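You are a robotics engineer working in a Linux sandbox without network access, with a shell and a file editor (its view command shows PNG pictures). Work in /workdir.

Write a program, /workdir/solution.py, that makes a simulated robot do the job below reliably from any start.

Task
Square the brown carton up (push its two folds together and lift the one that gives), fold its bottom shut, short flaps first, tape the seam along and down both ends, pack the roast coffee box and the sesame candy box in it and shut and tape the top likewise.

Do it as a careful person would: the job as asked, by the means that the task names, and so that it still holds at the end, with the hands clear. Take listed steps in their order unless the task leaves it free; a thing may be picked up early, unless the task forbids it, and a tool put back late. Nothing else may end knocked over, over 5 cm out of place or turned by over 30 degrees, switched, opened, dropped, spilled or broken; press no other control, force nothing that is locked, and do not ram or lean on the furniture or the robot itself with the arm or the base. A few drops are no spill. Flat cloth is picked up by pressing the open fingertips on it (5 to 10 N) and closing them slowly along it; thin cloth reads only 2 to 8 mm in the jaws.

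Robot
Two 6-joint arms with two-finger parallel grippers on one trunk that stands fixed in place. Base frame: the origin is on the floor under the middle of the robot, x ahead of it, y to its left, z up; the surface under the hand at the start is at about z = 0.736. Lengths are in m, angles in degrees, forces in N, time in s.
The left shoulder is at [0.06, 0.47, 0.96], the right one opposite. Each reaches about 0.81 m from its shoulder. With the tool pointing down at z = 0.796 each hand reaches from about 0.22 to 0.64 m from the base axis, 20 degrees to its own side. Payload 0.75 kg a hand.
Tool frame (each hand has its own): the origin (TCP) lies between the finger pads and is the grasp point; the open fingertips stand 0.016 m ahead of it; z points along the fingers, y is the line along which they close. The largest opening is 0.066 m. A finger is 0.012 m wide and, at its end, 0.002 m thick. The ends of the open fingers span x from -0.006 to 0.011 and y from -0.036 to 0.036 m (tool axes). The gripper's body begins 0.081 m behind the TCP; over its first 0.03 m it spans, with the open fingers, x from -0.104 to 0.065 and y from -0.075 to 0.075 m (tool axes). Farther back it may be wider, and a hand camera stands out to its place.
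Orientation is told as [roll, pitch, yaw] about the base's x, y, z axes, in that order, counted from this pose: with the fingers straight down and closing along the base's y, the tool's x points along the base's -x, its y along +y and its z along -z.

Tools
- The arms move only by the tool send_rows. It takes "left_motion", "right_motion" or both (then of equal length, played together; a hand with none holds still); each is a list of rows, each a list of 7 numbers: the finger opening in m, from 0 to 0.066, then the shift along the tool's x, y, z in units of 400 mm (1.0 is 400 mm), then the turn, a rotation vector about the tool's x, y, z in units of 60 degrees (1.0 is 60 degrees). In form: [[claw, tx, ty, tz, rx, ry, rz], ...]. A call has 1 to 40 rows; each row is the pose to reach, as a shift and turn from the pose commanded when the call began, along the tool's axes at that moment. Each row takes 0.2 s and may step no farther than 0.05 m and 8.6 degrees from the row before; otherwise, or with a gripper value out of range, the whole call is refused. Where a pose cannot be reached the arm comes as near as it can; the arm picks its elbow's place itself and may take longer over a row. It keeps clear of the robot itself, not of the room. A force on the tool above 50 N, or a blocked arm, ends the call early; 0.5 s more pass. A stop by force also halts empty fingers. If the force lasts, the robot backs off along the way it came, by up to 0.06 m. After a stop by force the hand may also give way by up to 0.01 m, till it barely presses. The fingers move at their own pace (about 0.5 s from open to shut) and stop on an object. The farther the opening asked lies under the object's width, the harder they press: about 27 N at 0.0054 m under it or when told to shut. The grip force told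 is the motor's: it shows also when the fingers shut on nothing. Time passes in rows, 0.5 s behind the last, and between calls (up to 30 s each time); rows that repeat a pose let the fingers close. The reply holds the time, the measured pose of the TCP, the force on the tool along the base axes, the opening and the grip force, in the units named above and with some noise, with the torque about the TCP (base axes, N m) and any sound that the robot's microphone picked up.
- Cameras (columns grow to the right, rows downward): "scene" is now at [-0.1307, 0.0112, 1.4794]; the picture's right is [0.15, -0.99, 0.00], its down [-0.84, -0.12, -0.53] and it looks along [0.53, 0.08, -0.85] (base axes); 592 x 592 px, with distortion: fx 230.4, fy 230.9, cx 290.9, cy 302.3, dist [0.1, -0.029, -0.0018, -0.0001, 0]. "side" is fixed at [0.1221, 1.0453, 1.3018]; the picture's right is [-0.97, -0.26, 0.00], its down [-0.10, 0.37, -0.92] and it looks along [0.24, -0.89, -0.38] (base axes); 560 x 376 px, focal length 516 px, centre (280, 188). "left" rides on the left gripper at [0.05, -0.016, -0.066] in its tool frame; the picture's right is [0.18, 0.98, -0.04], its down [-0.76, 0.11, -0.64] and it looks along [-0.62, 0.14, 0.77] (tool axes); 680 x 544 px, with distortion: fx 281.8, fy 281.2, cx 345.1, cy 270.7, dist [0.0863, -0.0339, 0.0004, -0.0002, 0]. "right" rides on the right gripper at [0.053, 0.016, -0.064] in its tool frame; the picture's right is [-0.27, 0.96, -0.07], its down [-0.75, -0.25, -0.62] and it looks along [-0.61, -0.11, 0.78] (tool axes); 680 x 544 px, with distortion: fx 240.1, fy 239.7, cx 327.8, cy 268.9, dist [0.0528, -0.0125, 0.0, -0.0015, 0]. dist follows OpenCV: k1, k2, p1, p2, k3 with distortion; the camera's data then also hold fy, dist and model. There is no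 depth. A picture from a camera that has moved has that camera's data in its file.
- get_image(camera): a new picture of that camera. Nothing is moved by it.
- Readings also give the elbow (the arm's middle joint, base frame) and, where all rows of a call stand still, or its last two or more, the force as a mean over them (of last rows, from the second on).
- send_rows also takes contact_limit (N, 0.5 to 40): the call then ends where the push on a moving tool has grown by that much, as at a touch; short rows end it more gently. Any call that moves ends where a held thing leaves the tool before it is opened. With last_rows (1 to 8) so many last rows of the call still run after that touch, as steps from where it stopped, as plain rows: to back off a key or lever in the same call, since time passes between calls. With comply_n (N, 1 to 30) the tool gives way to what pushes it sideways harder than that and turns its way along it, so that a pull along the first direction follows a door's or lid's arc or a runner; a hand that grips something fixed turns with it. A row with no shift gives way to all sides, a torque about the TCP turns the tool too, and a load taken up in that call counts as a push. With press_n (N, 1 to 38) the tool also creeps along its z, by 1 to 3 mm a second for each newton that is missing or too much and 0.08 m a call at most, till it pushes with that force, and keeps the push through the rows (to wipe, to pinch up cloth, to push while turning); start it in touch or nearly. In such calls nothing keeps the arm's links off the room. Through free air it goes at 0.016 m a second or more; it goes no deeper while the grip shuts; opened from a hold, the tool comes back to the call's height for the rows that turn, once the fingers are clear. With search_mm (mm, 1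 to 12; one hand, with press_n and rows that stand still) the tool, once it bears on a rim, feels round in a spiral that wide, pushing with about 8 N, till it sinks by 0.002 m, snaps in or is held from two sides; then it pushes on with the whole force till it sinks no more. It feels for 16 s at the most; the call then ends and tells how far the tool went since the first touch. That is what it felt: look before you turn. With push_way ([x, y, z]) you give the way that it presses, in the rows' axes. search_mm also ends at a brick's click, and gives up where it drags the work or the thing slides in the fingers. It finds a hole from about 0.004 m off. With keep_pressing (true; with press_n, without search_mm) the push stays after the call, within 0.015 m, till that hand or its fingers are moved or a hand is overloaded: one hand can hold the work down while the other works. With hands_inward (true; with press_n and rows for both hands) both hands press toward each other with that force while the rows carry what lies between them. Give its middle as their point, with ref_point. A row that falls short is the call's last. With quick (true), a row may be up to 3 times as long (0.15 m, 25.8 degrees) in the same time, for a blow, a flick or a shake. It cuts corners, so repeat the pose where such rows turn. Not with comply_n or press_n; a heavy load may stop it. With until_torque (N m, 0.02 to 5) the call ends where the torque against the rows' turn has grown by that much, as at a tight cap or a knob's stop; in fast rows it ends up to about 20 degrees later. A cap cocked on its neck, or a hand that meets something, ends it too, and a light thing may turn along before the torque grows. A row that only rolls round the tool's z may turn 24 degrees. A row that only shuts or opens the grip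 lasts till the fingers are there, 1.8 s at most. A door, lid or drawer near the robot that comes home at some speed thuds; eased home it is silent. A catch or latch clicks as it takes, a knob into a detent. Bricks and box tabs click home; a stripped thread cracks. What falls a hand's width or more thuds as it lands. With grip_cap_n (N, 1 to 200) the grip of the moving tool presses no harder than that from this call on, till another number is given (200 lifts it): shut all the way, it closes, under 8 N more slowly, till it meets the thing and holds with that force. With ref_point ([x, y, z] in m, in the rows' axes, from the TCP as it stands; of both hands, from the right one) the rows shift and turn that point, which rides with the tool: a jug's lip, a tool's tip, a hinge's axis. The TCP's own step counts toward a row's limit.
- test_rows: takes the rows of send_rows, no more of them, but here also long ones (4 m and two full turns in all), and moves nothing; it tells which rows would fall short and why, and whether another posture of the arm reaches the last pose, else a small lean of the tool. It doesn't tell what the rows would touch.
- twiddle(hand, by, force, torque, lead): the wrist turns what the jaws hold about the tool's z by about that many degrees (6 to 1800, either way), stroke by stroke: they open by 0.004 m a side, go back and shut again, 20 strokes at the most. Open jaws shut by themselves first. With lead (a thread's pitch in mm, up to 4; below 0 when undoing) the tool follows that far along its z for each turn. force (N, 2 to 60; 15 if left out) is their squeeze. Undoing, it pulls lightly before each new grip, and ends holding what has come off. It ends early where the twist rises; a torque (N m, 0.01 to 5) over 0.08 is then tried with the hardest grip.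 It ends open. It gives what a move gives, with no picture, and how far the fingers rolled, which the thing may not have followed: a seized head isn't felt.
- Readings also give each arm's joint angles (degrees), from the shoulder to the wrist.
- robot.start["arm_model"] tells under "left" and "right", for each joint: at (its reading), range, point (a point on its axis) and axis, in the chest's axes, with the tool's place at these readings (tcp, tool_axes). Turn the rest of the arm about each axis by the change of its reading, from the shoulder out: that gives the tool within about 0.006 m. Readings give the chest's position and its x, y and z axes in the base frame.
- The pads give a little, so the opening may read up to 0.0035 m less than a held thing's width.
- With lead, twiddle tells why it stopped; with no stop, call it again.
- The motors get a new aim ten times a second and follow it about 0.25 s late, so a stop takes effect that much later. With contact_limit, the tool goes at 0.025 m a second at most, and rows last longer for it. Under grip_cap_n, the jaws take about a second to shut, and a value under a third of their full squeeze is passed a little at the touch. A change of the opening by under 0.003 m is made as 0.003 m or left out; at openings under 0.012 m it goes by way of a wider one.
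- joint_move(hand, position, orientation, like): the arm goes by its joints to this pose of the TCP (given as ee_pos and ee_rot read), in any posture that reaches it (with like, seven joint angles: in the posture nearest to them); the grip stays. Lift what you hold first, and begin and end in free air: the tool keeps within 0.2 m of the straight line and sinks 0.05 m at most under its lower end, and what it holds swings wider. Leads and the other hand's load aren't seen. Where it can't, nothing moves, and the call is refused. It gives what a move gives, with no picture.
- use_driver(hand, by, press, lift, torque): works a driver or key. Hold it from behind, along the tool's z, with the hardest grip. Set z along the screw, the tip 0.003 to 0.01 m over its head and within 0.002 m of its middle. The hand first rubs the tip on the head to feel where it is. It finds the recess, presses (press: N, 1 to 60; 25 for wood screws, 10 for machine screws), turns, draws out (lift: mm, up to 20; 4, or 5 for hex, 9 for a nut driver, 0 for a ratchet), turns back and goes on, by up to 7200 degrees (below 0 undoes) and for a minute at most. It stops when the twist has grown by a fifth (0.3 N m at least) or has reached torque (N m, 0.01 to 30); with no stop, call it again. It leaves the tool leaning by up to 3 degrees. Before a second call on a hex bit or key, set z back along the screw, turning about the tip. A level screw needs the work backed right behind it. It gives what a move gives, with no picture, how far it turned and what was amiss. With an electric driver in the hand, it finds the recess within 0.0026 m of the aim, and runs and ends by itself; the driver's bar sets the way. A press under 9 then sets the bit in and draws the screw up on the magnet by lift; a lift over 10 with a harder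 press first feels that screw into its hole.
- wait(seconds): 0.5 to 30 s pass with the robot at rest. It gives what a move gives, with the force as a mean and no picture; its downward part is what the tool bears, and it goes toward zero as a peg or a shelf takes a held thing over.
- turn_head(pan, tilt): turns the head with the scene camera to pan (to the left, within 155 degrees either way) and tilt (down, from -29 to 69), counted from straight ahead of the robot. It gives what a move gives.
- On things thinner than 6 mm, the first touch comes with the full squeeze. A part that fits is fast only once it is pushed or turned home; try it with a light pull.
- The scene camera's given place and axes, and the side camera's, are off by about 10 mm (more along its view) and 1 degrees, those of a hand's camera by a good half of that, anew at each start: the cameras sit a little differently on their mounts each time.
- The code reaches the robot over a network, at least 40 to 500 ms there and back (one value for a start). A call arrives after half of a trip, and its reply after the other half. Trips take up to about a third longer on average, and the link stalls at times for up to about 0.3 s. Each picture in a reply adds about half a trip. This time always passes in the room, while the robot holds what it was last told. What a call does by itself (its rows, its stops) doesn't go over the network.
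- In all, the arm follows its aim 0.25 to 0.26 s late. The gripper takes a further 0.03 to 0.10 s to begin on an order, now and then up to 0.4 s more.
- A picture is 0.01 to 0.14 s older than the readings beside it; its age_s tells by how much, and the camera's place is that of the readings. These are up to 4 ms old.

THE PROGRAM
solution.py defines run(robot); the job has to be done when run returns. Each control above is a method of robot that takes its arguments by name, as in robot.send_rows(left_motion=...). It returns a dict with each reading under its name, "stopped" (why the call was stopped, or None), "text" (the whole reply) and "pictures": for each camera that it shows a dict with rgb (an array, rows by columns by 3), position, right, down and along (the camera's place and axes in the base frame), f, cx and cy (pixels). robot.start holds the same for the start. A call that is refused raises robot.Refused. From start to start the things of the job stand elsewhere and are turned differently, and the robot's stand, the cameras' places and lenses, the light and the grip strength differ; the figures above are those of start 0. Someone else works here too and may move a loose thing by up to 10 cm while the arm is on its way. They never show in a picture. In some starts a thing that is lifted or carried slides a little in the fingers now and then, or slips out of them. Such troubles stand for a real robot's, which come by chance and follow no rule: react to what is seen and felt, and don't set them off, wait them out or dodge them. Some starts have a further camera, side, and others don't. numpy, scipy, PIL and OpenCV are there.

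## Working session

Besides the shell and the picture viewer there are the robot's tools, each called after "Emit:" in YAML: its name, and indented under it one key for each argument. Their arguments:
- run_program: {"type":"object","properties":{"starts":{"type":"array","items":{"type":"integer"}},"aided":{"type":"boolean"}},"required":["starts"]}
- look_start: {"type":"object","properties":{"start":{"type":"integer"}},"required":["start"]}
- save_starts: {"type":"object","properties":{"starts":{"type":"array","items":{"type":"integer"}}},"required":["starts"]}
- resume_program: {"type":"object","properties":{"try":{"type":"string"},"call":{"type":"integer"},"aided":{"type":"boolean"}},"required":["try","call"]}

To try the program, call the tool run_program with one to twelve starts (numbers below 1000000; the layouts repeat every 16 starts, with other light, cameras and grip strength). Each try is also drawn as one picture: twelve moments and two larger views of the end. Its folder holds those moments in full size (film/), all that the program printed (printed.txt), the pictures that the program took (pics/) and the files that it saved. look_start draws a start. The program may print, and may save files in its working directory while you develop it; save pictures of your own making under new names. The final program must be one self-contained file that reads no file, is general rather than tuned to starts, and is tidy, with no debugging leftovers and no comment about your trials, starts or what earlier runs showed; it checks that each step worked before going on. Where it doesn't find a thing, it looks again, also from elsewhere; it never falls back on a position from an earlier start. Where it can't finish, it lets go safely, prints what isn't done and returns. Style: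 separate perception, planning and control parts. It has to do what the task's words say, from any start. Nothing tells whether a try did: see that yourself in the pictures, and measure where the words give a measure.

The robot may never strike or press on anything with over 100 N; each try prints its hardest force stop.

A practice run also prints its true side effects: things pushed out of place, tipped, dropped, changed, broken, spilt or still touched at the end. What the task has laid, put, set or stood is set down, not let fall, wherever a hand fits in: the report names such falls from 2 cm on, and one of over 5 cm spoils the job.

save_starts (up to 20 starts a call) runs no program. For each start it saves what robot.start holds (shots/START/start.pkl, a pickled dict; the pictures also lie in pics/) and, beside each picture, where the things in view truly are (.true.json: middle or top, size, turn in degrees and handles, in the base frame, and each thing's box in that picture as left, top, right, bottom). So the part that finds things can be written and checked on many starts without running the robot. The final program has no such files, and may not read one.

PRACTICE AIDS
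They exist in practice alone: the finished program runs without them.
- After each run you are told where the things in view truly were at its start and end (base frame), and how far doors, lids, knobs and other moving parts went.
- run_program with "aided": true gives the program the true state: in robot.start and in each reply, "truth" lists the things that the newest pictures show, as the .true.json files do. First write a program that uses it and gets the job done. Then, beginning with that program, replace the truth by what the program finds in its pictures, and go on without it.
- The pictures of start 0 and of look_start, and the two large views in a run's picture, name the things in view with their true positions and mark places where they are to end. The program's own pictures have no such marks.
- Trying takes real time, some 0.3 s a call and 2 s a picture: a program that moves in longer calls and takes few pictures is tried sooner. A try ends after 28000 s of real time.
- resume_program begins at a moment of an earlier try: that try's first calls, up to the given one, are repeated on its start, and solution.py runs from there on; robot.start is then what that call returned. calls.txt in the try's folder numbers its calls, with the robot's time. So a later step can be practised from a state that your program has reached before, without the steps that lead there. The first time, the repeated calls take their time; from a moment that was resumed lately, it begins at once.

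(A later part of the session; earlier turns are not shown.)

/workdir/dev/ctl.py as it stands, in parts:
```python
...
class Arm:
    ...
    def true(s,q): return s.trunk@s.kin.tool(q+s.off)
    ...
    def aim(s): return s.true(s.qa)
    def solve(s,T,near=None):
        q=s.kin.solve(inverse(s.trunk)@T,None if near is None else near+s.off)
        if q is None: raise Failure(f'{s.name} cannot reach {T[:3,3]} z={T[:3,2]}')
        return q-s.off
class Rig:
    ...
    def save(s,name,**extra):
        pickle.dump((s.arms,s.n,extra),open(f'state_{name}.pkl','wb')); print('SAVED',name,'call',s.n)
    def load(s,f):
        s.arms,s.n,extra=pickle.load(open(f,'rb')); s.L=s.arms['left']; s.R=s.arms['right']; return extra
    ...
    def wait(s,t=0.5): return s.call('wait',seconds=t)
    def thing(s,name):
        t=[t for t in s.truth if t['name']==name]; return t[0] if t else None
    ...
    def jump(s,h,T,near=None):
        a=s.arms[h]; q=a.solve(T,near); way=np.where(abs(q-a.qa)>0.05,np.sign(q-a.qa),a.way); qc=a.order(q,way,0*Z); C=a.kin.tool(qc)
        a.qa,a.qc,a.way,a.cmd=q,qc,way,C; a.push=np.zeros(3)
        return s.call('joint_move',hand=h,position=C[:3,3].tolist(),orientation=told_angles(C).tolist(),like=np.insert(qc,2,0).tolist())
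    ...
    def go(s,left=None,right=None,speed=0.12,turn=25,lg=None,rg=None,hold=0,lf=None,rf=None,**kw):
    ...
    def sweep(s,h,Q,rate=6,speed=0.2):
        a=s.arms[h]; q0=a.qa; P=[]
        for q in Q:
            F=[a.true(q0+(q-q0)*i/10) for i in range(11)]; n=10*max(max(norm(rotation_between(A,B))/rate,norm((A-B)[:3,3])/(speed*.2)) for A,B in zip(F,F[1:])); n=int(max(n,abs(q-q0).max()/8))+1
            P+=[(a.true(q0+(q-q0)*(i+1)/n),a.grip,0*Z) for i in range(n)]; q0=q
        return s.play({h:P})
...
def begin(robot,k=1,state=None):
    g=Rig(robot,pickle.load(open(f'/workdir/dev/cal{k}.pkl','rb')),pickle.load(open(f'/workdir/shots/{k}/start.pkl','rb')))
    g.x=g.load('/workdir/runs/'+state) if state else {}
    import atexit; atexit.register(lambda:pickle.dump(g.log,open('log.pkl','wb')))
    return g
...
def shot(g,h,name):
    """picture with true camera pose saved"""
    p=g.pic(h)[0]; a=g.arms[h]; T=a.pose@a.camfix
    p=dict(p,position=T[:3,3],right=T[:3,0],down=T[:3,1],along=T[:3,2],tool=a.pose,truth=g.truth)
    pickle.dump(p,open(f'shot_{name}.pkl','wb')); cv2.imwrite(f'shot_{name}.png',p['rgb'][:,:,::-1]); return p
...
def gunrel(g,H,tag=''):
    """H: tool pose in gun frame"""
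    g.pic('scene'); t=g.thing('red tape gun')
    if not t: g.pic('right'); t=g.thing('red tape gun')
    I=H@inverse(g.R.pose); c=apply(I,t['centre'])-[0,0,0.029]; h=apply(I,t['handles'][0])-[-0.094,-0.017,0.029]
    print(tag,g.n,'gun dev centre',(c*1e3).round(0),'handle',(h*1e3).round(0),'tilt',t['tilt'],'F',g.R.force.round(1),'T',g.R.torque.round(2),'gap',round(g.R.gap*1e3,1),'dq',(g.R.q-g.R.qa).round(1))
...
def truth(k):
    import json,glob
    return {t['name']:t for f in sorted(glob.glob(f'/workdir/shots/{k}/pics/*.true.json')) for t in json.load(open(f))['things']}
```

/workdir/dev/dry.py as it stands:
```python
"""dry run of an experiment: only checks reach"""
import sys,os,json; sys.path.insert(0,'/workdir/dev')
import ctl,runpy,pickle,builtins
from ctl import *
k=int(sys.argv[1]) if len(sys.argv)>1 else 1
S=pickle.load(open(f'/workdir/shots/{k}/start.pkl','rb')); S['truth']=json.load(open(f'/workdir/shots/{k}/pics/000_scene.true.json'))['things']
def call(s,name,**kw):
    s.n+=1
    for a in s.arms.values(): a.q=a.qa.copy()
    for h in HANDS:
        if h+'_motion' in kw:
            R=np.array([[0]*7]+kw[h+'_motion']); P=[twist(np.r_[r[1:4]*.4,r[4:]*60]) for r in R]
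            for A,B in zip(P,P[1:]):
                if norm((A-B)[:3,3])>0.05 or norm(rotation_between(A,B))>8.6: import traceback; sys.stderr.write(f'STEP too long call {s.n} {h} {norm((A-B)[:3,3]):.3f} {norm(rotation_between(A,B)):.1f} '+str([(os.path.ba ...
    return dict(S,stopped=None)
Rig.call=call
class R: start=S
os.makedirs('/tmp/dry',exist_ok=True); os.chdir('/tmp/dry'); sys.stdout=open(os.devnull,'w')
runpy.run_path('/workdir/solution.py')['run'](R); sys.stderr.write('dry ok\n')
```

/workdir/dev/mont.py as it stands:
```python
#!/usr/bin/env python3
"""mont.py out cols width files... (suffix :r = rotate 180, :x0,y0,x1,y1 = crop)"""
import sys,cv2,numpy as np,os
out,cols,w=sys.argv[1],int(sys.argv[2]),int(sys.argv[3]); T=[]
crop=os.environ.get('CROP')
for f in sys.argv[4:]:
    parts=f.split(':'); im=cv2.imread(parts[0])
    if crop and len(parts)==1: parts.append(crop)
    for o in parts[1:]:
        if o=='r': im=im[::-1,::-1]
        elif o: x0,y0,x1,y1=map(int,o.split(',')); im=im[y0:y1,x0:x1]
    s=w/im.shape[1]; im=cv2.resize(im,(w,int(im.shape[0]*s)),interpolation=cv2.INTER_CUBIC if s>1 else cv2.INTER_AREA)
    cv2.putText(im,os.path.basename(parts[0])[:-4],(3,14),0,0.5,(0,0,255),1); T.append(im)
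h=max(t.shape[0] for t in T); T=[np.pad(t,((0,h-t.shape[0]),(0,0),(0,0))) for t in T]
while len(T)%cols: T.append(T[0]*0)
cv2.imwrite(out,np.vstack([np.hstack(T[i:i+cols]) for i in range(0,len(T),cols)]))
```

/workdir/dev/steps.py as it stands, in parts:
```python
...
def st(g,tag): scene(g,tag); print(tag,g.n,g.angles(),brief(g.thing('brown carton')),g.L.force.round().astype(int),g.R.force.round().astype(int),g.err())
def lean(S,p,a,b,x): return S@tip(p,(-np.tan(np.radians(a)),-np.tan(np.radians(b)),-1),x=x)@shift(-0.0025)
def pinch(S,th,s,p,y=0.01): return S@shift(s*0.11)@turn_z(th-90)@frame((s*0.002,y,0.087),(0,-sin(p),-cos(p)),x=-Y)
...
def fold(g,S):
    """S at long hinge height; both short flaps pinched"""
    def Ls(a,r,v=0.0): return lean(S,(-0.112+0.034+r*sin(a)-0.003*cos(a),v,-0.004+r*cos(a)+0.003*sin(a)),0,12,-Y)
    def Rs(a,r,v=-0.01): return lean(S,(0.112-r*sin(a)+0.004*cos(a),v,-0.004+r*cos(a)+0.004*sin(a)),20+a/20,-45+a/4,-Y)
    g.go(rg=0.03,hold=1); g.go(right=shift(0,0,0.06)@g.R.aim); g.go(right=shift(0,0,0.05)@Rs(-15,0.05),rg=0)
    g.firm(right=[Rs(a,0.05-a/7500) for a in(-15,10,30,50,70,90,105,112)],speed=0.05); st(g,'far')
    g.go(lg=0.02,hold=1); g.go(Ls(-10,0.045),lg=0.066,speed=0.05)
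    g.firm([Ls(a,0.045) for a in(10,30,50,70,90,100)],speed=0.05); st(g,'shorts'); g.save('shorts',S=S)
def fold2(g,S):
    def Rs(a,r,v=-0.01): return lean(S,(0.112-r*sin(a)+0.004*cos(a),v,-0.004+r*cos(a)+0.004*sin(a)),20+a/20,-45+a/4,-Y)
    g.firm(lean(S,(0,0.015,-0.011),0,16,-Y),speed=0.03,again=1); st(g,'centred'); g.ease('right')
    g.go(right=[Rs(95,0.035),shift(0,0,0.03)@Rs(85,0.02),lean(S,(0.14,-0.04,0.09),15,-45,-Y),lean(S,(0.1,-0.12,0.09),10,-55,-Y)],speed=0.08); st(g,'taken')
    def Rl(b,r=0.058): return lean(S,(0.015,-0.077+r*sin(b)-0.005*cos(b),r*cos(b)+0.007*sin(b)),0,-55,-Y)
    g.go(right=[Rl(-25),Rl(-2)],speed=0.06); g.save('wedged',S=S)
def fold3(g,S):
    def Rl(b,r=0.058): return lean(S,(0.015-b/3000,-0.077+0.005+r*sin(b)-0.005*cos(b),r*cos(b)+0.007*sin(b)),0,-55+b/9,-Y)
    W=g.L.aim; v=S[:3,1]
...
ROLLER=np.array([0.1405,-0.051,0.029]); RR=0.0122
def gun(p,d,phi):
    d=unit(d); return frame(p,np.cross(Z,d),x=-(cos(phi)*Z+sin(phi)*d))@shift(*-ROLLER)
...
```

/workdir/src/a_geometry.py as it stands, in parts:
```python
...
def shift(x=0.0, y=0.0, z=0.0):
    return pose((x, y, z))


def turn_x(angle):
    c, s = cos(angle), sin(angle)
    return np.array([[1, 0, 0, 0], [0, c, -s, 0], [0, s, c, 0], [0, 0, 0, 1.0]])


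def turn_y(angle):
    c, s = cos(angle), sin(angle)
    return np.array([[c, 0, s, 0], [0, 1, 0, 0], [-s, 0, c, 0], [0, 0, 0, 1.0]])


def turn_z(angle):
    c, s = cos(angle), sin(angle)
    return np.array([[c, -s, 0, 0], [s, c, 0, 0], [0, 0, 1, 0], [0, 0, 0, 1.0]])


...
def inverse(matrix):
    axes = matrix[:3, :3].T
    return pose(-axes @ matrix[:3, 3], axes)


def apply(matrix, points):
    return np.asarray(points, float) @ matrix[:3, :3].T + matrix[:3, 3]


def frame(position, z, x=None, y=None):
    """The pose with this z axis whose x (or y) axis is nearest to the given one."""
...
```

Emit:
resume_program:
  try: "runs/041_start1"
  call: 213
  aided: true

```text
start 1: the program ran to its end; ended at 338 s after 16 calls; force stops 0; side effects: none; picture: runs/046_start1/film.png
truly, at the start (base frame, m): brown carton middle [0.355, -0.009, 0.745], turned -109.0 degrees; roast coffee box middle [0.574, 0.076, 0.774], turned 138.0 degrees; brown carton inside top [0.313, 0.005, 0.821], turned -109.0 degrees; sesame candy box middle [0.395, 0.201, 0.764], turned 95.0 degrees; brown carton back wall middle [0.307, -0.152, 0.754], turned to 178.0 degrees (shut 90.0, open 0.0); brown carton back top flap middle [0.392, -0.18, 0.754], turned to 0.0 degrees (shut 90.0, open 0.0); brown carton back bottom flap middle [0.223, -0.123, 0.754], turned to 0.0 degrees (shut 90.0, open 0.0); brown carton front top flap middle [0.439, -0.038, 0.745], turned to 0.0 degrees (shut 90.0, open 0.0); brown carton left wall middle [0.366, 0.024, 0.751], turned to 2.0 degrees (shut 90.0, open 0.0); brown carton front bottom flap middle [0.271, 0.019, 0.745], turned to 0.0 degrees (shut 90.0, open 0.0); brown carton left top flap middle [0.447, -0.003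, 0.751], turned to 0.0 degrees (shut 90.0, open 0.0); brown carton left bottom flap middle [0.286, 0.051, 0.751], turned to 0.0 degrees (shut 90.0, open 0.0); red tape gun middle [0.488, -0.407, 0.772], turned 14.0 degrees
truly, at the end (base frame, m): brown carton middle [0.353, -0.067, 0.795], turned 156.0 degrees; roast coffee box middle [0.499, 0.419, 0.774], turned 138.0 degrees; brown carton inside top [0.385, 0.003, 0.751], turned 156.0 degrees; sesame candy box middle [0.356, 0.47, 0.764], turned 95.0 degrees; brown carton front top flap middle [0.353, -0.067, 0.884], turned to -0.0 degrees (shut 90.0, open 0.0); brown carton back top flap middle [0.411, 0.074, 0.884], turned to 1.5 degrees (shut 90.0, open 0.0); brown carton back wall middle [0.411, 0.075, 0.795], turned to 92.2 degrees (shut 90.0, open 0.0); brown carton right top flap middle [0.281, 0.05, 0.88], turned to 0.7 degrees (shut 90.0, open 0.0); brown carton back bottom flap middle [0.395, 0.04, 0.745], turned to 90.2 degrees (shut 90.0, open 0.0); brown carton front bottom flap middle [0.369, -0.033, 0.745], turned to 90.2 degrees (shut 90.0, open 0.0); brown carton left top flap middle [0.485, -0.043, 0.88], turned to -1.1 degrees (shut 90.0, open 0.0); brown carton right wall middle [0.28, 0.05, 0.795], turned to 87.8 degrees (shut 90.0, open 0.0); brown carton left wall middle [0.484, -0.042, 0.795], turned to 87.8 degrees (shut 90.0, open 0.0); brown carton left bottom flap middle [0.449, -0.028, 0.748], turned to 89.9 degrees (shut 90.0, open 0.0); red tape gun middle [0.491, -0.409, 0.772], turned 13.0 degrees; carton leaflet middle [0.757, -0.111, 0.876], turned -88.0 degrees
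truly, parts that move: brown carton back wall turns from 90 (shut) to 0 (open) degrees: 178 at the start, 92.2 to 178 on the way, 92.2 at the end; brown carton back top flap turns from 90 (shut) to 0 (open) degrees: 0 at the start, 0 to 3.6 on the way, 1.5 at the end; brown carton back bottom flap turns from 90 (shut) to 0 (open) degrees: 0 at the start, 0 to 90.3 on the way, 90.2 at the end; brown carton front top flap turns from 90 (shut) to 0 (open) degrees: 0 at the start, 0 to 0 on the way, -0 at the end; brown carton left wall turns from 90 (shut) to 0 (open) degrees: 2 at the start, 2 to 87.8 on the way, 87.8 at the end; brown carton front bottom flap turns from 90 (shut) to 0 (open) degrees: 0 at the start, 0 to 90.2 on the way, 90.2 at the end; brown carton left top flap turns from 90 (shut) to 0 (open) degrees: 0 at the start, -1.1 to 0 on the way, -1.1 at the end; brown carton left bottom flap turns from 90 (shut) to 0 (open) degrees: 0 at the start, 0 to 89.9 on the way, 89.9 at the end
left [(33, [17.0, 47.0, 87.0, 88.0, 93.0, -46.0]), (-3, [17.0, 47.0, 87.0, -92.0, -95.0, 134.0])]
right [(65, [45.0, 6.0, 139.0, -38.0, -31.0, 25.0]), (7, [45.0, 6.0, 139.0, 142.0, 30.0, -155.0])]
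touch 218 bbf=90 btf=1 bw=92 fbf=90 ftf=-0 lbf=90 ltf=-1 lw=88 rw=88 ([0.343, -0.062, 0.869], -24.0, 90) [ 3  0 -1] [-4 -4  3] le[ 0  0 -2] re[ 1  0 -1]
clamp 220 bbf=90 btf=1 bw=92 fbf=90 ftf=-0 lbf=90 ltf=-1 lw=88 rw=88 ([0.343, -0.062, 0.869], -24.0, 90) [ 8  9 -1] [ -8 -13   1] le[ 0 -1 -2] re[ 1  0 -3]
SAVED clamp call 220
a90 222 bbf=90 btf=4 bw=92 fbf=90 ftf=-0 lbf=90 ltf=-1 lw=88 rbf=90 rtf=1 rw=88 ([0.378, -0.079, 0.893], 65.0, 87) [ 4 12  2] [ -4 -11   2] le[-1 -1 -2] re[-1  0 -4]
a180 224 bbf=90 btf=3 bw=92 fbf=90 ftf=-0 lbf=90 ltf=-1 lw=88 rtf=1 rw=88 ([0.348, -0.069, 0.811], 156.0, 90) [-1 12  3] [-4 -9  2] le[-3 -4 -2] re[-3 -3 -5]
set 226 bbf=90 btf=2 bw=92 fbf=90 ftf=-0 lbf=90 ltf=-1 lw=88 rtf=1 rw=88 ([0.351, -0.069, 0.798], 156.0, 91) [ 0 14  7] [ -9 -16   4] le[-1 -3  4] re[-1 -2 -5]
turned 229 bbf=90 btf=2 bw=92 fbf=90 ftf=-0 lbf=90 ltf=-1 lw=88 rtf=1 rw=88 ([0.353, -0.067, 0.795], 156.0, 90) [ 6 -4 -4] [ 3  4 -3] le[ 0 -1  0] re[-1  0  0]
SAVED turned call 229
```

```bash
cd /workdir
cat >> dev/steps.py <<'E'
def splay(g,C):
    def P(s,a,up=0): return C@shift(-s*0.04,s*0.077,0.1025+up)@turn_x(-s*a)@frame((0,0,0.06),(sin(18),0,-cos(18)),x=-X)
    g.go(shift(0,0,0.1)@g.L.aim,shift(0,0,0.1)@g.R.aim,lg=0.04,rg=0.04)
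    g.jump('left',shift(0,0.06,0)@P(1,0,0.07)); g.jump('right',shift(0,-0.06,0)@P(-1,0,0.07))
    g.go([P(1,0,0.05),P(1,0)],[P(-1,0,0.05),P(-1,0)],speed=0.08); g.go(lg=0,rg=0,hold=2); st(g,'pinched')
    g.go([P(1,a/3) for a in(25,50,78)],[P(-1,a) for a in(25,50,78)],speed=0.08); st(g,'bent'); g.wait(8); st(g,'waited')
    g.go([P(1,a/3) for a in(60,42)],[P(-1,a) for a in(60,42)],speed=0.08); g.go(lg=0.03,rg=0.03,hold=2)
    g.go(g.L.aim@shift(0,0,-0.07),g.R.aim@shift(0,0,-0.1)); st(g,'splayed')
def pack(g,C,name,u,B):
    t=truth(1)[name]; h=t['size'][2]; w=t['size'][1]; print(t['size'])
    H=frame((-0.022,0,h-0.006),(-sin(15),0,-cos(15)),x=X); up=lambda z:shift(0,0,z)
    g.go(lg=0.066); g.jump('left',up(0.12)@B@H); g.go(B@H,speed=0.1); g.go(lg=0,hold=3); print(g.L.gap); g.go(up(0.2)@B@H)
    def D(u,z,v=0): return C@shift(u,v,0.008+z)@turn_z(90)@H
    g.jump('left',D(0,0.2,0.08)); g.go(D(0,0.19)); st(g,'above'); shot(g,'left','above'+name[0]); g.go([D(0,0.06),D(u,0.05),D(u,0)],speed=0.06); st(g,'in'+name[0]); print(g.thing(name))
    g.go(lg=min(0.066,w+0.012),hold=2); g.go([D(u,0.035),D(0,0.05),D(0,0.19)],speed=0.08); shot(g,'left','out'+name[0]); g.go(D(0,0.2,0.08))
E
cat > solution.py <<'E'
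import sys; sys.path.insert(0,'/workdir/dev')
from steps import *
def run(robot):
    g=begin(robot,1,'046_start1/state_turned.pkl'); C=shift(0.382,0.004,zt)@turn_z(-24)
    splay(g,C); g.save('splayed')
    pack(g,C,'sesame candy box',0.032,shift(0.356,0.47,zt)@turn_z(95))
    pack(g,C,'roast coffee box',-0.03,shift(0.499,0.419,zt)@turn_z(138)); st(g,'packed'); g.save('packed',C=C)
E
python3 dev/dry.py 2>&1 | tail -4
```

```text
  File "/workdir/dev/ctl.py", line 29, in solve
    if q is None: raise Failure(f'{s.name} cannot reach {T[:3,3]} z={T[:3,2]}')
                  ^^^^^^^^^^^^^^^^^^^^^^^^^^^^^^^^^^^^^^^^^^^^^^^^^^^^^^^^^^^^^
a_geometry.Failure: right cannot reach [ 0.366 -0.13   0.871] z=[ 0.63   0.655 -0.417]
```

```bash
cd /workdir && cat > /tmp/t5.py <<'E'
import sys,json; sys.path.insert(0,'/workdir/dev')
from coll import *
zt=0.7427;C=shift(0.382,0.004,zt)@turn_z(-24); k=KIN['right']; k.limits=k.limits*0+[-999,999]
for t in(18,0,-15,-25):
  for u in(0.04,-0.04):
    def P(s,a,up=0): return C@shift(u,s*0.077,0.1025+up)@turn_x(-s*a)@frame((0,0,0.06),(sin(t),0,-cos(t)),x=-X)
    q=None;o=[]
    for a in range(0,90,2):
        q=k.solve(P(-1,a),q)
        if a%20==0: o.append(None if q is None else q[2:].round().astype(int))
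    print(t,u,*o)
E
python3 /tmp/t5.py
```

```text
18 0.04 [ 76 -19  71  87] [102 -22  40  96] [122 -65  10 144] [ 136 -173   33 -104] [140 180  72 -93]
18 -0.04 [ 78 -19  73  96] [104 -27  43 110] [124 -72  19 161] [ 138 -149   37 -116] [ 142 -161   74  -95]
0 0.04 [70  0 76 74] [98  9 45 65] [118  53  19  20] [132 134  35 -64] [136 147  70 -83]
0 -0.04 [76  0 74 83] [103   4  42  78] [124  42  11  41] [138 159  33 -78] [143 165  73 -88]
-15 0.04 [64 14 84 66] [92 27 56 48] [112  59  39   9] [125 103  46 -43] [129 122  71 -73]
-15 -0.04 [73 15 78 73] [100  26  50  56] [120  65  30  12] [134 121  41 -52] [138 138  72 -80]
-25 0.04 [60 23 90 63] [87 35 65 41] [107  60  51   7] [119  90  55 -35] [122 108  73 -65]
-25 -0.04 [72 24 82 68] [97 37 57 46] [116  67  43   7] [129 104  50 -42] [132 122  73 -73]
```

```bash
cd /workdir && sed -i 's/(sin(18),0,-cos(18)),x=-X)/(s*sin(16),0,-cos(16)),x=-X)/' dev/steps.py && python3 dev/dry.py 2>&1 | tail -4
```

```text
dry ok
```

Emit:
resume_program:
  try: "runs/046_start1"
  call: 229
  aided: true

```text
start 1: the program ran to its end; ended at 414 s after 45 calls; force stops 0; side effects: parcel coffee broken; parcel candy broken; picture: runs/047_start1/film.png
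truly, at the start (base frame, m): brown carton middle [0.355, -0.009, 0.745], turned -109.0 degrees; roast coffee box middle [0.574, 0.076, 0.774], turned 138.0 degrees; brown carton inside top [0.313, 0.005, 0.821], turned -109.0 degrees; sesame candy box middle [0.395, 0.201, 0.764], turned 95.0 degrees; brown carton back wall middle [0.307, -0.152, 0.754], turned to 178.0 degrees (shut 90.0, open 0.0); brown carton back top flap middle [0.392, -0.18, 0.754], turned to 0.0 degrees (shut 90.0, open 0.0); brown carton back bottom flap middle [0.223, -0.123, 0.754], turned to 0.0 degrees (shut 90.0, open 0.0); brown carton front top flap middle [0.439, -0.038, 0.745], turned to 0.0 degrees (shut 90.0, open 0.0); brown carton left wall middle [0.366, 0.024, 0.751], turned to 2.0 degrees (shut 90.0, open 0.0); brown carton front bottom flap middle [0.271, 0.019, 0.745], turned to 0.0 degrees (shut 90.0, open 0.0); brown carton left top flap middle [0.447, -0.003, 0.751], turned to 0.0 degrees (shut 90.0, open 0.0); brown carton left bottom flap middle [0.286, 0.051, 0.751], turned to 0.0 degrees (shut 90.0, open 0.0); red tape gun middle [0.488, -0.407, 0.772], turned 14.0 degrees
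truly, at the end (base frame, m): brown carton middle [0.354, -0.07, 0.795], turned 155.0 degrees; roast coffee box middle [0.356, 0.012, 0.781], turned 65.0 degrees; brown carton inside top [0.386, 0.0, 0.751], turned 155.0 degrees; sesame candy box middle [0.408, -0.007, 0.77], turned 66.0 degrees; brown carton back top flap middle [0.416, 0.078, 0.884], turned to -10.3 degrees (shut 90.0, open 0.0); brown carton front top flap middle [0.343, -0.094, 0.874], turned to -42.8 degrees (shut 90.0, open 0.0); brown carton right top flap middle [0.282, 0.047, 0.88], turned to 0.7 degrees (shut 90.0, open 0.0); brown carton left top flap middle [0.486, -0.046, 0.88], turned to -1.1 degrees (shut 90.0, open 0.0); brown carton back wall middle [0.413, 0.072, 0.795], turned to 92.2 degrees (shut 90.0, open 0.0); brown carton right wall middle [0.282, 0.048, 0.795], turned to 87.8 degrees (shut 90.0, open 0.0); brown carton left wall middle [0.485, -0.046, 0.795], turned to 87.8 degrees (shut 90.0, open 0.0); brown carton back bottom flap middle [0.397, 0.037, 0.745], turned to 90.1 degrees (shut 90.0, open 0.0); brown carton front bottom flap middle [0.37, -0.035, 0.745], turned to 90.1 degrees (shut 90.0, open 0.0); brown carton right bottom flap middle [0.317, 0.033, 0.748], turned to 89.8 degrees (shut 90.0, open 0.0); brown carton left bottom flap middle [0.45, -0.031, 0.748], turned to 89.8 degrees (shut 90.0, open 0.0); red tape gun middle [0.491, -0.409, 0.772], turned 13.0 degrees
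truly, parts that move: brown carton back wall turns from 90 (shut) to 0 (open) degrees: 178 at the start, 92.2 to 178 on the way, 92.2 at the end; brown carton back top flap turns from 90 (shut) to 0 (open) degrees: 0 at the start, -23.1 to 3.6 on the way, -10.3 at the end; brown carton back bottom flap turns from 90 (shut) to 0 (open) degrees: 0 at the start, 0 to 90.3 on the way, 90.1 at the end; brown carton front top flap turns from 90 (shut) to 0 (open) degrees: 0 at the start, -76.6 to 0.7 on the way, -42.8 at the end; brown carton left wall turns from 90 (shut) to 0 (open) degrees: 2 at the start, 2 to 87.8 on the way, 87.8 at the end; brown carton front bottom flap turns from 90 (shut) to 0 (open) degrees: 0 at the start, 0 to 90.2 on the way, 90.1 at the end; brown carton left top flap turns from 90 (shut) to 0 (open) degrees: 0 at the start, -1.1 to 0 on the way, -1.1 at the end; brown carton left bottom flap turns from 90 (shut) to 0 (open) degrees: 0 at the start, 0 to 89.9 on the way, 89.8 at the end
pinched 235 bbf=90 btf=1 bw=92 fbf=90 ftf=1 lbf=90 ltf=-1 lw=88 rtf=1 rw=88 ([0.353, -0.067, 0.795], 156.0, 90) [-1  1  2] [0 0 1] le[-1  1  1] re[-2  1 -3]
bent 237 bbf=90 btf=-22 bw=92 fbf=90 ftf=-76 lbf=90 ltf=-1 lw=88 rtf=1 rw=88 ([0.352, -0.069, 0.795], 156.0, 90) [ 4 -6 -1] [2 4 3] le[-4 -4  2] re[0 3 3]
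waited 239 bbf=90 btf=-23 bw=92 fbf=90 ftf=-77 lbf=90 ltf=-1 lw=88 rtf=1 rw=88 ([0.352, -0.069, 0.795], 156.0, 90) [ 3 -6 -1] [2 4 4] le[-3 -4  2] re[-1  2  2]
splayed 243 bbf=90 btf=-10 bw=92 fbf=90 ftf=-43 lbf=90 ltf=-1 lw=88 rtf=1 rw=88 ([0.354, -0.07, 0.795], 155.0, 90) [ 0  0 -2] [ 4  2 -1] le[ 1 -1  3] re[1 0 1]
SAVED splayed call 243
[0.114, 0.052, 0.041]
  ! 247 {'heard': 'crack'}
0.0402
above 251 bbf=90 btf=-10 bw=92 fbf=90 ftf=-43 lbf=90 ltf=-1 lw=88 rtf=1 rw=88 ([0.354, -0.07, 0.795], 155.0, 90) [-7 10 -4] [ 4  2 -2] le[-1  0 -1] re[ 0 -1  0]
ins 254 bbf=90 btf=-10 bw=92 fbf=90 ftf=-43 lbf=90 ltf=-1 lw=88 rbf=90 rtf=1 rw=88 ([0.354, -0.07, 0.795], 155.0, 90) [-1  1  3] [ 4  3 -1] le[ 0  2 -2] re[ 0 -1  0]
{'name': 'sesame candy box', 'centre': [0.411, -0.008, 0.771], 'size': [0.114, 0.052, 0.041], 'yaw': 66.0, 'tilt': 0, 'foot_top_z': [0.75, 0.792]}
[0.124, 0.054, 0.062]
  ! 262 {'heard': 'crack'}
0.0453
above 266 bbf=90 btf=-10 bw=92 fbf=90 ftf=-43 lbf=90 ltf=-1 lw=88 rbf=90 rtf=1 rw=88 ([0.354, -0.07, 0.795], 155.0, 90) [-9 10 -6] [ 4  3 -2] le[-1 -2 -3] re[ 0 -1  0]
inr 269 bbf=90 btf=-10 bw=92 fbf=90 ftf=-43 lbf=90 ltf=-1 lw=88 rbf=90 rtf=1 rw=88 ([0.354, -0.07, 0.795], 155.0, 90) [ 1 -1  2] [ 5  3 -1] le[-1  1 -2] re[ 0 -1  0]
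{'name': 'roast coffee box', 'centre': [0.352, 0.013, 0.781], 'size': [0.124, 0.054, 0.062], 'yaw': 65.0, 'tilt': 0, 'foot_top_z': [0.75, 0.812]}
packed 274 bbf=90 btf=-10 bw=92 fbf=90 ftf=-43 lbf=90 ltf=-1 lw=88 rbf=90 rtf=1 rw=88 ([0.354, -0.07, 0.795], 155.0, 90) [ 8 -7  3] [ 4  2 -1] le[-1  1  1] re[ 0 -1  0]
SAVED packed call 274
```

```bash
cd /workdir
cat >> dev/steps.py <<'E'
def take_gun(g,N):
    R=g.R; t=42; H=frame((-0.044,-0.0175,0.022),(sin(t),0,-cos(t)),x=X); T=N@H
    g.go(rg=0.05,lf=-18*Z); g.jump('right',shift(0,0,0.05)@T@shift(0,0,-0.1),near=np.array([0,20,130,160,28,7.]))
    g.go(right=[T@shift(0,0,-0.06),T],speed=0.07); g.go(rg=0,hold=4)
    R.weight=4.1; R.com=apply(inverse(H),(0.005,0,0.027)); R.point=apply(inverse(H),ROLLER)
    g.go(right=shift(0,0,0.03)@T,speed=0.04)
    q0=R.qa.copy(); g.sweep('right',[np.r_[q0[0],-10,130,q0[3:]],np.r_[q0[0],-20,100,34,59,-49]]); gunrel(g,H,'qm')
    H=inverse(shift(.002-.035,-.001,.029)@turn_y(7.3)@shift(.035,0,-.029))@H; R.point=apply(inverse(H),ROLLER); return H
def tape(g,S,H,end=58,down=0.05):
    u=S[:3,0]; R=g.R; P=lambda x,z,phi:S@gun((x,0.003,z),-X,phi)@H
    def at(): return apply(inverse(S)@R.pose,R.point)
    e=0.114+RR
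    g.go(right=[shift(-0.03,-0.1,0)@P(0.145,-0.02,0),P(0.145,-down,0)],speed=0.1); g.go(right=P(e,-down,0),speed=0.04); g.go(rf=-3*u,lf=-20*Z); g.go(rf=-6*u)
    for z in(-0.035,-0.02,0): g.go(right=P(e,z,0),speed=0.03)
    for z in(0.004,0.008,0.012,0.016):
        g.go(right=P(e,z,0),rf=-4*u,speed=0.03)
        if at()[0]<0.105: break
    g.go(right=P(min(0.105,at()[0]),RR,0),rf=-8*Z,lf=-20*Z); st(g,'edge')
    g.go(right=P(0.06,RR,0),speed=0.03); g.go(right=P(0.02,RR,5),speed=0.03,rf=-12*Z)
    g.go(lf=0*Z); g.go(shift(0,0,0.03)@g.L.aim); st(g,'lifted')
    A=lambda z:lean(S,(-0.02,0.06,z),0,42,Y)
    g.go(S@shift(0,0.13,0.02)@inverse(S)@g.L.aim,lg=0); g.jump('left',A(0.05)@shift(0,0,-0.03)); g.go([A(0.02),A(0.003)],speed=0.06); g.go(lf=-15*Z)
    for x,phi in((-0.03,25),(-0.08,45),(-0.11,end)): g.go(right=P(x,RR,phi),speed=0.04,rf=-6*Z)
    g.go(right=P(-e,0.004,end),rf=-2*Z,speed=0.03); g.go(right=P(-e,-0.004,end),rf=4*u,speed=0.03)
    for z in(-0.02,-0.035,-down): g.go(right=P(-e,z,end),rf=6*u,speed=0.03)
    st(g,'down')
    for phi in(45,40,35,30):
        r=g.go(right=P(-e,-down,phi),rf=4*u,speed=0.03)
        if 'snap' in (r.get('heard') or ''): break
    g.go(right=[P(-0.15,-down+0.01,phi),P(-0.16,0.04,phi)],rf=0*u,speed=0.05); g.go(right=shift(0,-0.25,0.05)@R.aim); st(g,'away')
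E
cat > solution.py <<'E'
import sys; sys.path.insert(0,'/workdir/dev')
from steps import *
def run(robot):
    g=begin(robot,1,'047_start1/state_packed.pkl'); S=shift(0.3835,0.001,zt+0.1025)@turn_z(-24.5)
    T=pinch(S@shift(0,0,-0.0505),90,-1,12); g.go(lg=0.04); g.jump('left',shift(0,0,0.07)@T); g.go(T,speed=0.08); g.go(lg=0,hold=2)
    g.jump('right',lean(S,(0.14,-0.04,0.06),15,-45,-Y)@shift(0,0,-0.05))
    fold(g,S); fold2(g,S); fold3(g,S); g.save('held',S=S)
    H=take_gun(g,shift(0.491,-0.409,zt)@turn_z(13)); tape(g,shift(0,0,0.002)@S,H); g.save('cut',S=S)
E
sed -i 's/g.go(right=\[Rl(-25),Rl(-2)\],speed=0.06)/g.go(right=[Rl(-65,0.08),Rl(-45),Rl(-25)],speed=0.06); g.firm(g.L.aim,[Rl(-12),Rl(-2)],speed=0.04,most=6)/; s/lean(S,(0.1,-0.12,0.09),10,-55,-Y)/lean(S,(0.1,-0.16,0.09),10,-55,-Y)/; s/lean(S,(0.015-b\/3000,/lean(S,(0.03,/' dev/steps.py; python3 dev/dry.py 2>&1 | tail -14
```

```text
dry ok
```

Emit:
resume_program:
  try: "runs/047_start1"
  call: 274
  aided: true

```text
start 1: the program ran to its end; ended at 561 s after 107 calls; force stops 0; side effects: parcel coffee broken; parcel candy broken; parcel gun is still touched; gift carton right top is still touched; picture: runs/048_start1/film.png
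truly, at the start (base frame, m): brown carton middle [0.355, -0.009, 0.745], turned -109.0 degrees; roast coffee box middle [0.574, 0.076, 0.774], turned 138.0 degrees; brown carton inside top [0.313, 0.005, 0.821], turned -109.0 degrees; sesame candy box middle [0.395, 0.201, 0.764], turned 95.0 degrees; brown carton back wall middle [0.307, -0.152, 0.754], turned to 178.0 degrees (shut 90.0, open 0.0); brown carton back top flap middle [0.392, -0.18, 0.754], turned to 0.0 degrees (shut 90.0, open 0.0); brown carton back bottom flap middle [0.223, -0.123, 0.754], turned to 0.0 degrees (shut 90.0, open 0.0); brown carton front top flap middle [0.439, -0.038, 0.745], turned to 0.0 degrees (shut 90.0, open 0.0); brown carton left wall middle [0.366, 0.024, 0.751], turned to 2.0 degrees (shut 90.0, open 0.0); brown carton front bottom flap middle [0.271, 0.019, 0.745], turned to 0.0 degrees (shut 90.0, open 0.0); brown carton left top flap middle [0.447, -0.003, 0.751], turned to 0.0 degrees (shut 90.0, open 0.0); brown carton left bottom flap middle [0.286, 0.051, 0.751], turned to 0.0 degrees (shut 90.0, open 0.0); red tape gun middle [0.488, -0.407, 0.772], turned 14.0 degrees
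truly, at the end (base frame, m): brown carton middle [0.522, 0.017, 0.795], turned 175.0 degrees; roast coffee box middle [0.497, 0.094, 0.78], turned 85.0 degrees; brown carton right top flap middle [0.434, 0.103, 0.875], turned to 30.2 degrees (shut 90.0, open 0.0); red tape gun middle [0.213, -0.169, 1.078], turned -24.0 degrees; brown carton right wall middle [0.414, 0.104, 0.795], turned to 87.8 degrees (shut 90.0, open 0.0); brown carton front top flap middle [0.521, 0.01, 0.883], turned to -11.4 degrees (shut 90.0, open 0.0); brown carton back top flap middle [0.53, 0.174, 0.884], turned to -4.6 degrees (shut 90.0, open 0.0); brown carton back wall middle [0.53, 0.171, 0.795], turned to 92.2 degrees (shut 90.0, open 0.0); brown carton back bottom flap middle [0.526, 0.132, 0.745], turned to 90.0 degrees (shut 90.0, open 0.0); brown carton left top flap middle [0.603, 0.086, 0.86], turned to 62.2 degrees (shut 90.0, open 0.0); brown carton left bottom flap middle [0.599, 0.086, 0.748], turned to 89.7 degrees (shut 90.0, open 0.0); brown carton left wall middle [0.637, 0.084, 0.795], turned to 87.8 degrees (shut 90.0, open 0.0); carton leaflet middle [0.757, -0.111, 0.876], turned -88.0 degrees
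truly, parts that move: brown carton back wall turns from 90 (shut) to 0 (open) degrees: 178 at the start, 92.2 to 178 on the way, 92.2 at the end; brown carton back top flap turns from 90 (shut) to 0 (open) degrees: 0 at the start, -23.1 to 1.5 on the way, -4.6 at the end; brown carton back bottom flap turns from 90 (shut) to 0 (open) degrees: 0 at the start, 0 to 90.2 on the way, 90 at the end; brown carton front top flap turns from 90 (shut) to 0 (open) degrees: 0 at the start, -76.6 to 1.6 on the way, -11.4 at the end; brown carton left wall turns from 90 (shut) to 0 (open) degrees: 2 at the start, 2 to 87.8 on the way, 87.8 at the end; brown carton front bottom flap turns from 90 (shut) to 0 (open) degrees: 0 at the start, 0 to 90.2 on the way, 90 at the end; brown carton left top flap turns from 90 (shut) to 0 (open) degrees: 0 at the start, -1.1 to 109.6 on the way, 62.2 at the end; brown carton left bottom flap turns from 90 (shut) to 0 (open) degrees: 0 at the start, 0 to 89.9 on the way, 89.7 at the end
5, -0.093, 0.795], 153.0, 90) [ 1 -2  7] [-4 -4  2] le[2 1 1] re[ 4 -3 -1]
SAVED shorts call 300
centred 303 bbf=90 btf=-10 bw=92 ftf=-43 lbf=90 ltf=80 lw=88 rtf=2 rw=88 ([0.426, -0.095, 0.795], 153.0, 90) [-6  1 10] [-5 -3  2] le[-5 -7  5] re[ 4 -3 -2]
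taken 305 bbf=90 btf=-10 bw=92 ftf=-43 lbf=90 ltf=62 lw=88 rtf=2 rw=88 ([0.426, -0.095, 0.795], 153.0, 90) [-6  3  9] [ 5  3 -1] le[-4 -7  5] re[0 2 1]
SAVED wedged call 308
long60 315 bbf=90 btf=0 bw=92 ftf=2 lbf=90 ltf=62 lw=88 rtf=-1 rw=88 ([0.497, -0.035, 0.795], 175.0, 90) [ 2  3 13] [ -4 -13   2] le[9 2 6] re[-3  2  1]
long90 318 bbf=90 btf=1 bw=92 fbf=90 ftf=-3 lbf=90 ltf=62 lw=88 rtf=-1 rw=88 ([0.495, -0.034, 0.795], 175.0, 90) [-2  7 11] [ -4 -11   0] le[8 3 5] re[ 2 -2 -1]
eased 320 bbf=90 btf=1 bw=92 ftf=-11 lbf=90 ltf=62 lw=88 rtf=-1 rw=88 ([0.495, -0.034, 0.795], 175.0, 90) [-3  5  8] [0 0 1] le[8 3 5] re[-1 -1 -8]
leftout 322 bbf=90 btf=-5 bw=92 ftf=-11 lbf=90 ltf=62 lw=88 rtf=2 rw=88 ([0.495, -0.034, 0.795], 175.0, 90) [ 5 -6  1] [ 0 -2  1] le[-1 -1  0] re[-1 -1 -8]
SAVED one call 322
second45 330 bbf=90 btf=-5 bw=92 ftf=-11 lbf=90 ltf=62 lw=88 rtf=2 rw=88 ([0.495, -0.034, 0.795], 175.0, 90) [-2  6  0] [ 0 -1  1] le[ 1  0 -1] re[-2 -1 -9]
second90 334 bbf=90 btf=-5 bw=92 ftf=-11 lbf=90 ltf=62 lw=88 rtf=2 rw=88 ([0.495, -0.034, 0.795], 175.0, 90) [ 0 -1  3] [ 0 -1  1] le[-1  0 -1] re[-2 -1 -9]
both 336 bbf=90 btf=-5 bw=92 ftf=-11 lbf=90 ltf=62 lw=88 rtf=2 rw=88 ([0.495, -0.034, 0.795], 175.0, 90) [ 1 -2  1] [ 1 -1  1] le[ -7  11 -23] re[-2 -1 -9]
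held 338 bbf=90 btf=-5 bw=92 ftf=-11 lbf=90 ltf=62 lw=88 rtf=2 rw=88 ([0.495, -0.034, 0.795], 175.0, 90) [ 1 -1  2] [ 4  3 -2] le[ -7  11 -23] re[1 0 0]
SAVED held call 338
qm 346 gun dev centre [ 4. -2. -5.] handle [ 5. -2.  8.] tilt 101 F [-0.5  1.1 -7.5] T [ 0.19  0.06 -0.04] gap 21.9 dq [ 0.2  0.1 -0.1 -0.  -0.   0.1]
edge 356 bbf=90 btf=-5 bw=92 ftf=-11 lbf=90 ltf=62 lw=88 rtf=2 rw=88 ([0.503, 0.014, 0.795], -178.0, 90) [ 1 -2  1] [11  8 -2] le[ -6  11 -22] re[  0  -1 -18]
lifted 361 bbf=90 btf=-5 bw=92 ftf=-10 lbf=90 ltf=62 lw=88 rtf=1 rw=88 ([0.493, 0.026, 0.795], 177.0, 90) [ 0  1 -4] [ 7  8 -3] le[ 0 -2  1] re[  1  -3 -27]
down 374 bbf=90 btf=-5 bw=92 ftf=-11 lbf=90 ltf=62 lw=88 rtf=30 rw=88 ([0.522, 0.017, 0.795], 175.0, 90) [ 4 -4 10] [ 0  1 -1] le[-2 -3  1] re[21 -5 -4]
away 381 bbf=90 btf=-5 bw=92 ftf=-11 lbf=90 ltf=62 lw=88 rtf=30 rw=88 ([0.522, 0.017, 0.795], 175.0, 90) [ 4 -2 11] [ 0  4 -2] le[-2 -3  1] re[-3  1 -4]
SAVED cut call 381
```

```bash
cd /workdir/runs/048_start1; head -3 printed.txt; CROP=190,170,450,380 python3 ../../dev/mont.py ../../view/a.png 3 460 ../047_start1/shot_packed.png shot_far.png shot_shorts.png; python3 - <<'E'
import sys; sys.path.insert(0,'/workdir/dev')
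from steps import *
arms,n,x=pickle.load(open('state_shorts.pkl','rb')); I=inverse(x['S'])
for n,h,qc,qa,q,way,F,T in pickle.load(open('log.pkl','rb')):
    if n<=300 and n>=276:
        a=arms[h]; print(n if h=='left' else '',(apply(I@a.true(qa),(0,0,.016))*1e3).round().astype(int),(apply(I@a.true(q),(0,0,.016))*1e3).round().astype(int),(I[:3,:3]@F).round().astype(int),end='\n' if h=='right' else ' |')
E
```

```text
far 291 bbf=90 btf=-10 bw=92 ftf=-43 lbf=90 ltf=109 rtf=0 rw=88 ([0.352, -0.072, 0.795], 154.0, 90) [1 0 3] [-10  -6   4] le[ 0 -1 -2] re[-6  6  1]
shorts 300 bbf=90 btf=-10 bw=92 ftf=-43 lbf=90 ltf=98 rtf=1 rw=88 ([0.395, -0.093, 0.795], 153.0, 90) [ 1 -2  7] [-4 -4  2] le[2 1 1] re[ 4 -3 -1]
SAVED shorts call 300
276 [-112    7   91] [-112    7   91] [ 7 -4  0] | [  62 -169  105] [  63 -169  105] [ 4  4 -1]
277 [-112    7   21] [-111    7   19] [ 2 -1  2] | [  62 -169  105] [  63 -169  105] [ 4  4 -1]
278 [-112    7   21] [-112    6   19] [1 0 3] | [  62 -169  105] [  63 -169  105] [ 3  4 -1]
279 [-112    7   21] [-112    6   19] [1 0 4] | [150 -73  96] [151 -73  96] [-4 -4  0]
280 [-112    7   21] [-112    6   19] [ 1 -1  5] | [150 -73  96] [151 -72  97] [-4 -5  0]
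281 [-112    7   21] [-112    6   19] [1 1 4] | [150 -73 156] [149 -73 158] [ 0 -1 -4]
282 [-112    7   21] [-112    6   19] [ 0 -1  5] | [129  -8  95] [129  -9  97] [-5 -6  1]
283 [-112    7   21] [-112    6   19] [0 0 4] | [130  -8  47] [128  -7  48] [1 2 3]
284 [-112    7   21] [-111    6   19] [0 0 4] | [108  -8  46] [117 -11  46] [-2 -7  0]
285 [-112    7   21] [-112    6   19] [ 0 -1  6] | [93 -8 39] [108 -10  42] [ 1 -6  1]
286 [-112    7   21] [-112    6   19] [0 0 7] | [82 -8 28] [92 -9 33] [ 2 -6  4]
287 [-112    7   21] [-112    6   19] [1 0 5] | [76 -8 15] [66 -6 15] [-1 -8  4]
288 [-112    7   21] [-112    6   19] [ 0 -1  5] | [74 -8  1] [60 -4  1] [-3 -8  4]
289 [-112    7   21] [-112    6   19] [ 1 -1  4] | [77 -8 -9] [ 62  -4 -10] [ -6 -10   3]
290 [-112    7   21] [-112    6   19] [1 0 3] | [ 78  -8 -13] [ 70  -5 -12] [-6 -9  4]
292 [-112    7   21] [-111    6   19] [ 2 -1  2] | [ 78  -8 -13] [ 74  -6 -12] [-6 -9  4]
293 [-89   2  39] [-88   2  40] [-6  3 -1] | [ 78  -8 -13] [ 74  -6 -12] [-6 -9  4]
294 [-73   2  40] [-73   2  41] [-7  4  0] | [ 78  -8 -13] [ 76  -7 -13] [-6 -7  1]
295 [-58   2  36] [-61   1  35] [-10   4   0] | [ 78  -8 -13] [ 81  -8 -13] [-4 -5  3]
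296 [-45   2  27] [-45   2  26] [-8  2  0] | [ 78  -8 -13] [ 82  -9 -13] [-3 -6  2]
297 [-37   2  14] [-37   1  15] [-9  3  1] | [ 78  -8 -13] [ 83  -8 -13] [-4 -5  2]
298 [-33   2  -2] [-31   4  -1] [-8  3  0] | [ 78  -8 -13] [ 83  -8 -13] [-3 -6  1]
299 [-33   2  -9] [-32   4  -9] [ 1 -1  7] | [ 78  -8 -13] [ 83  -8 -13] [-2 -5  2]
```

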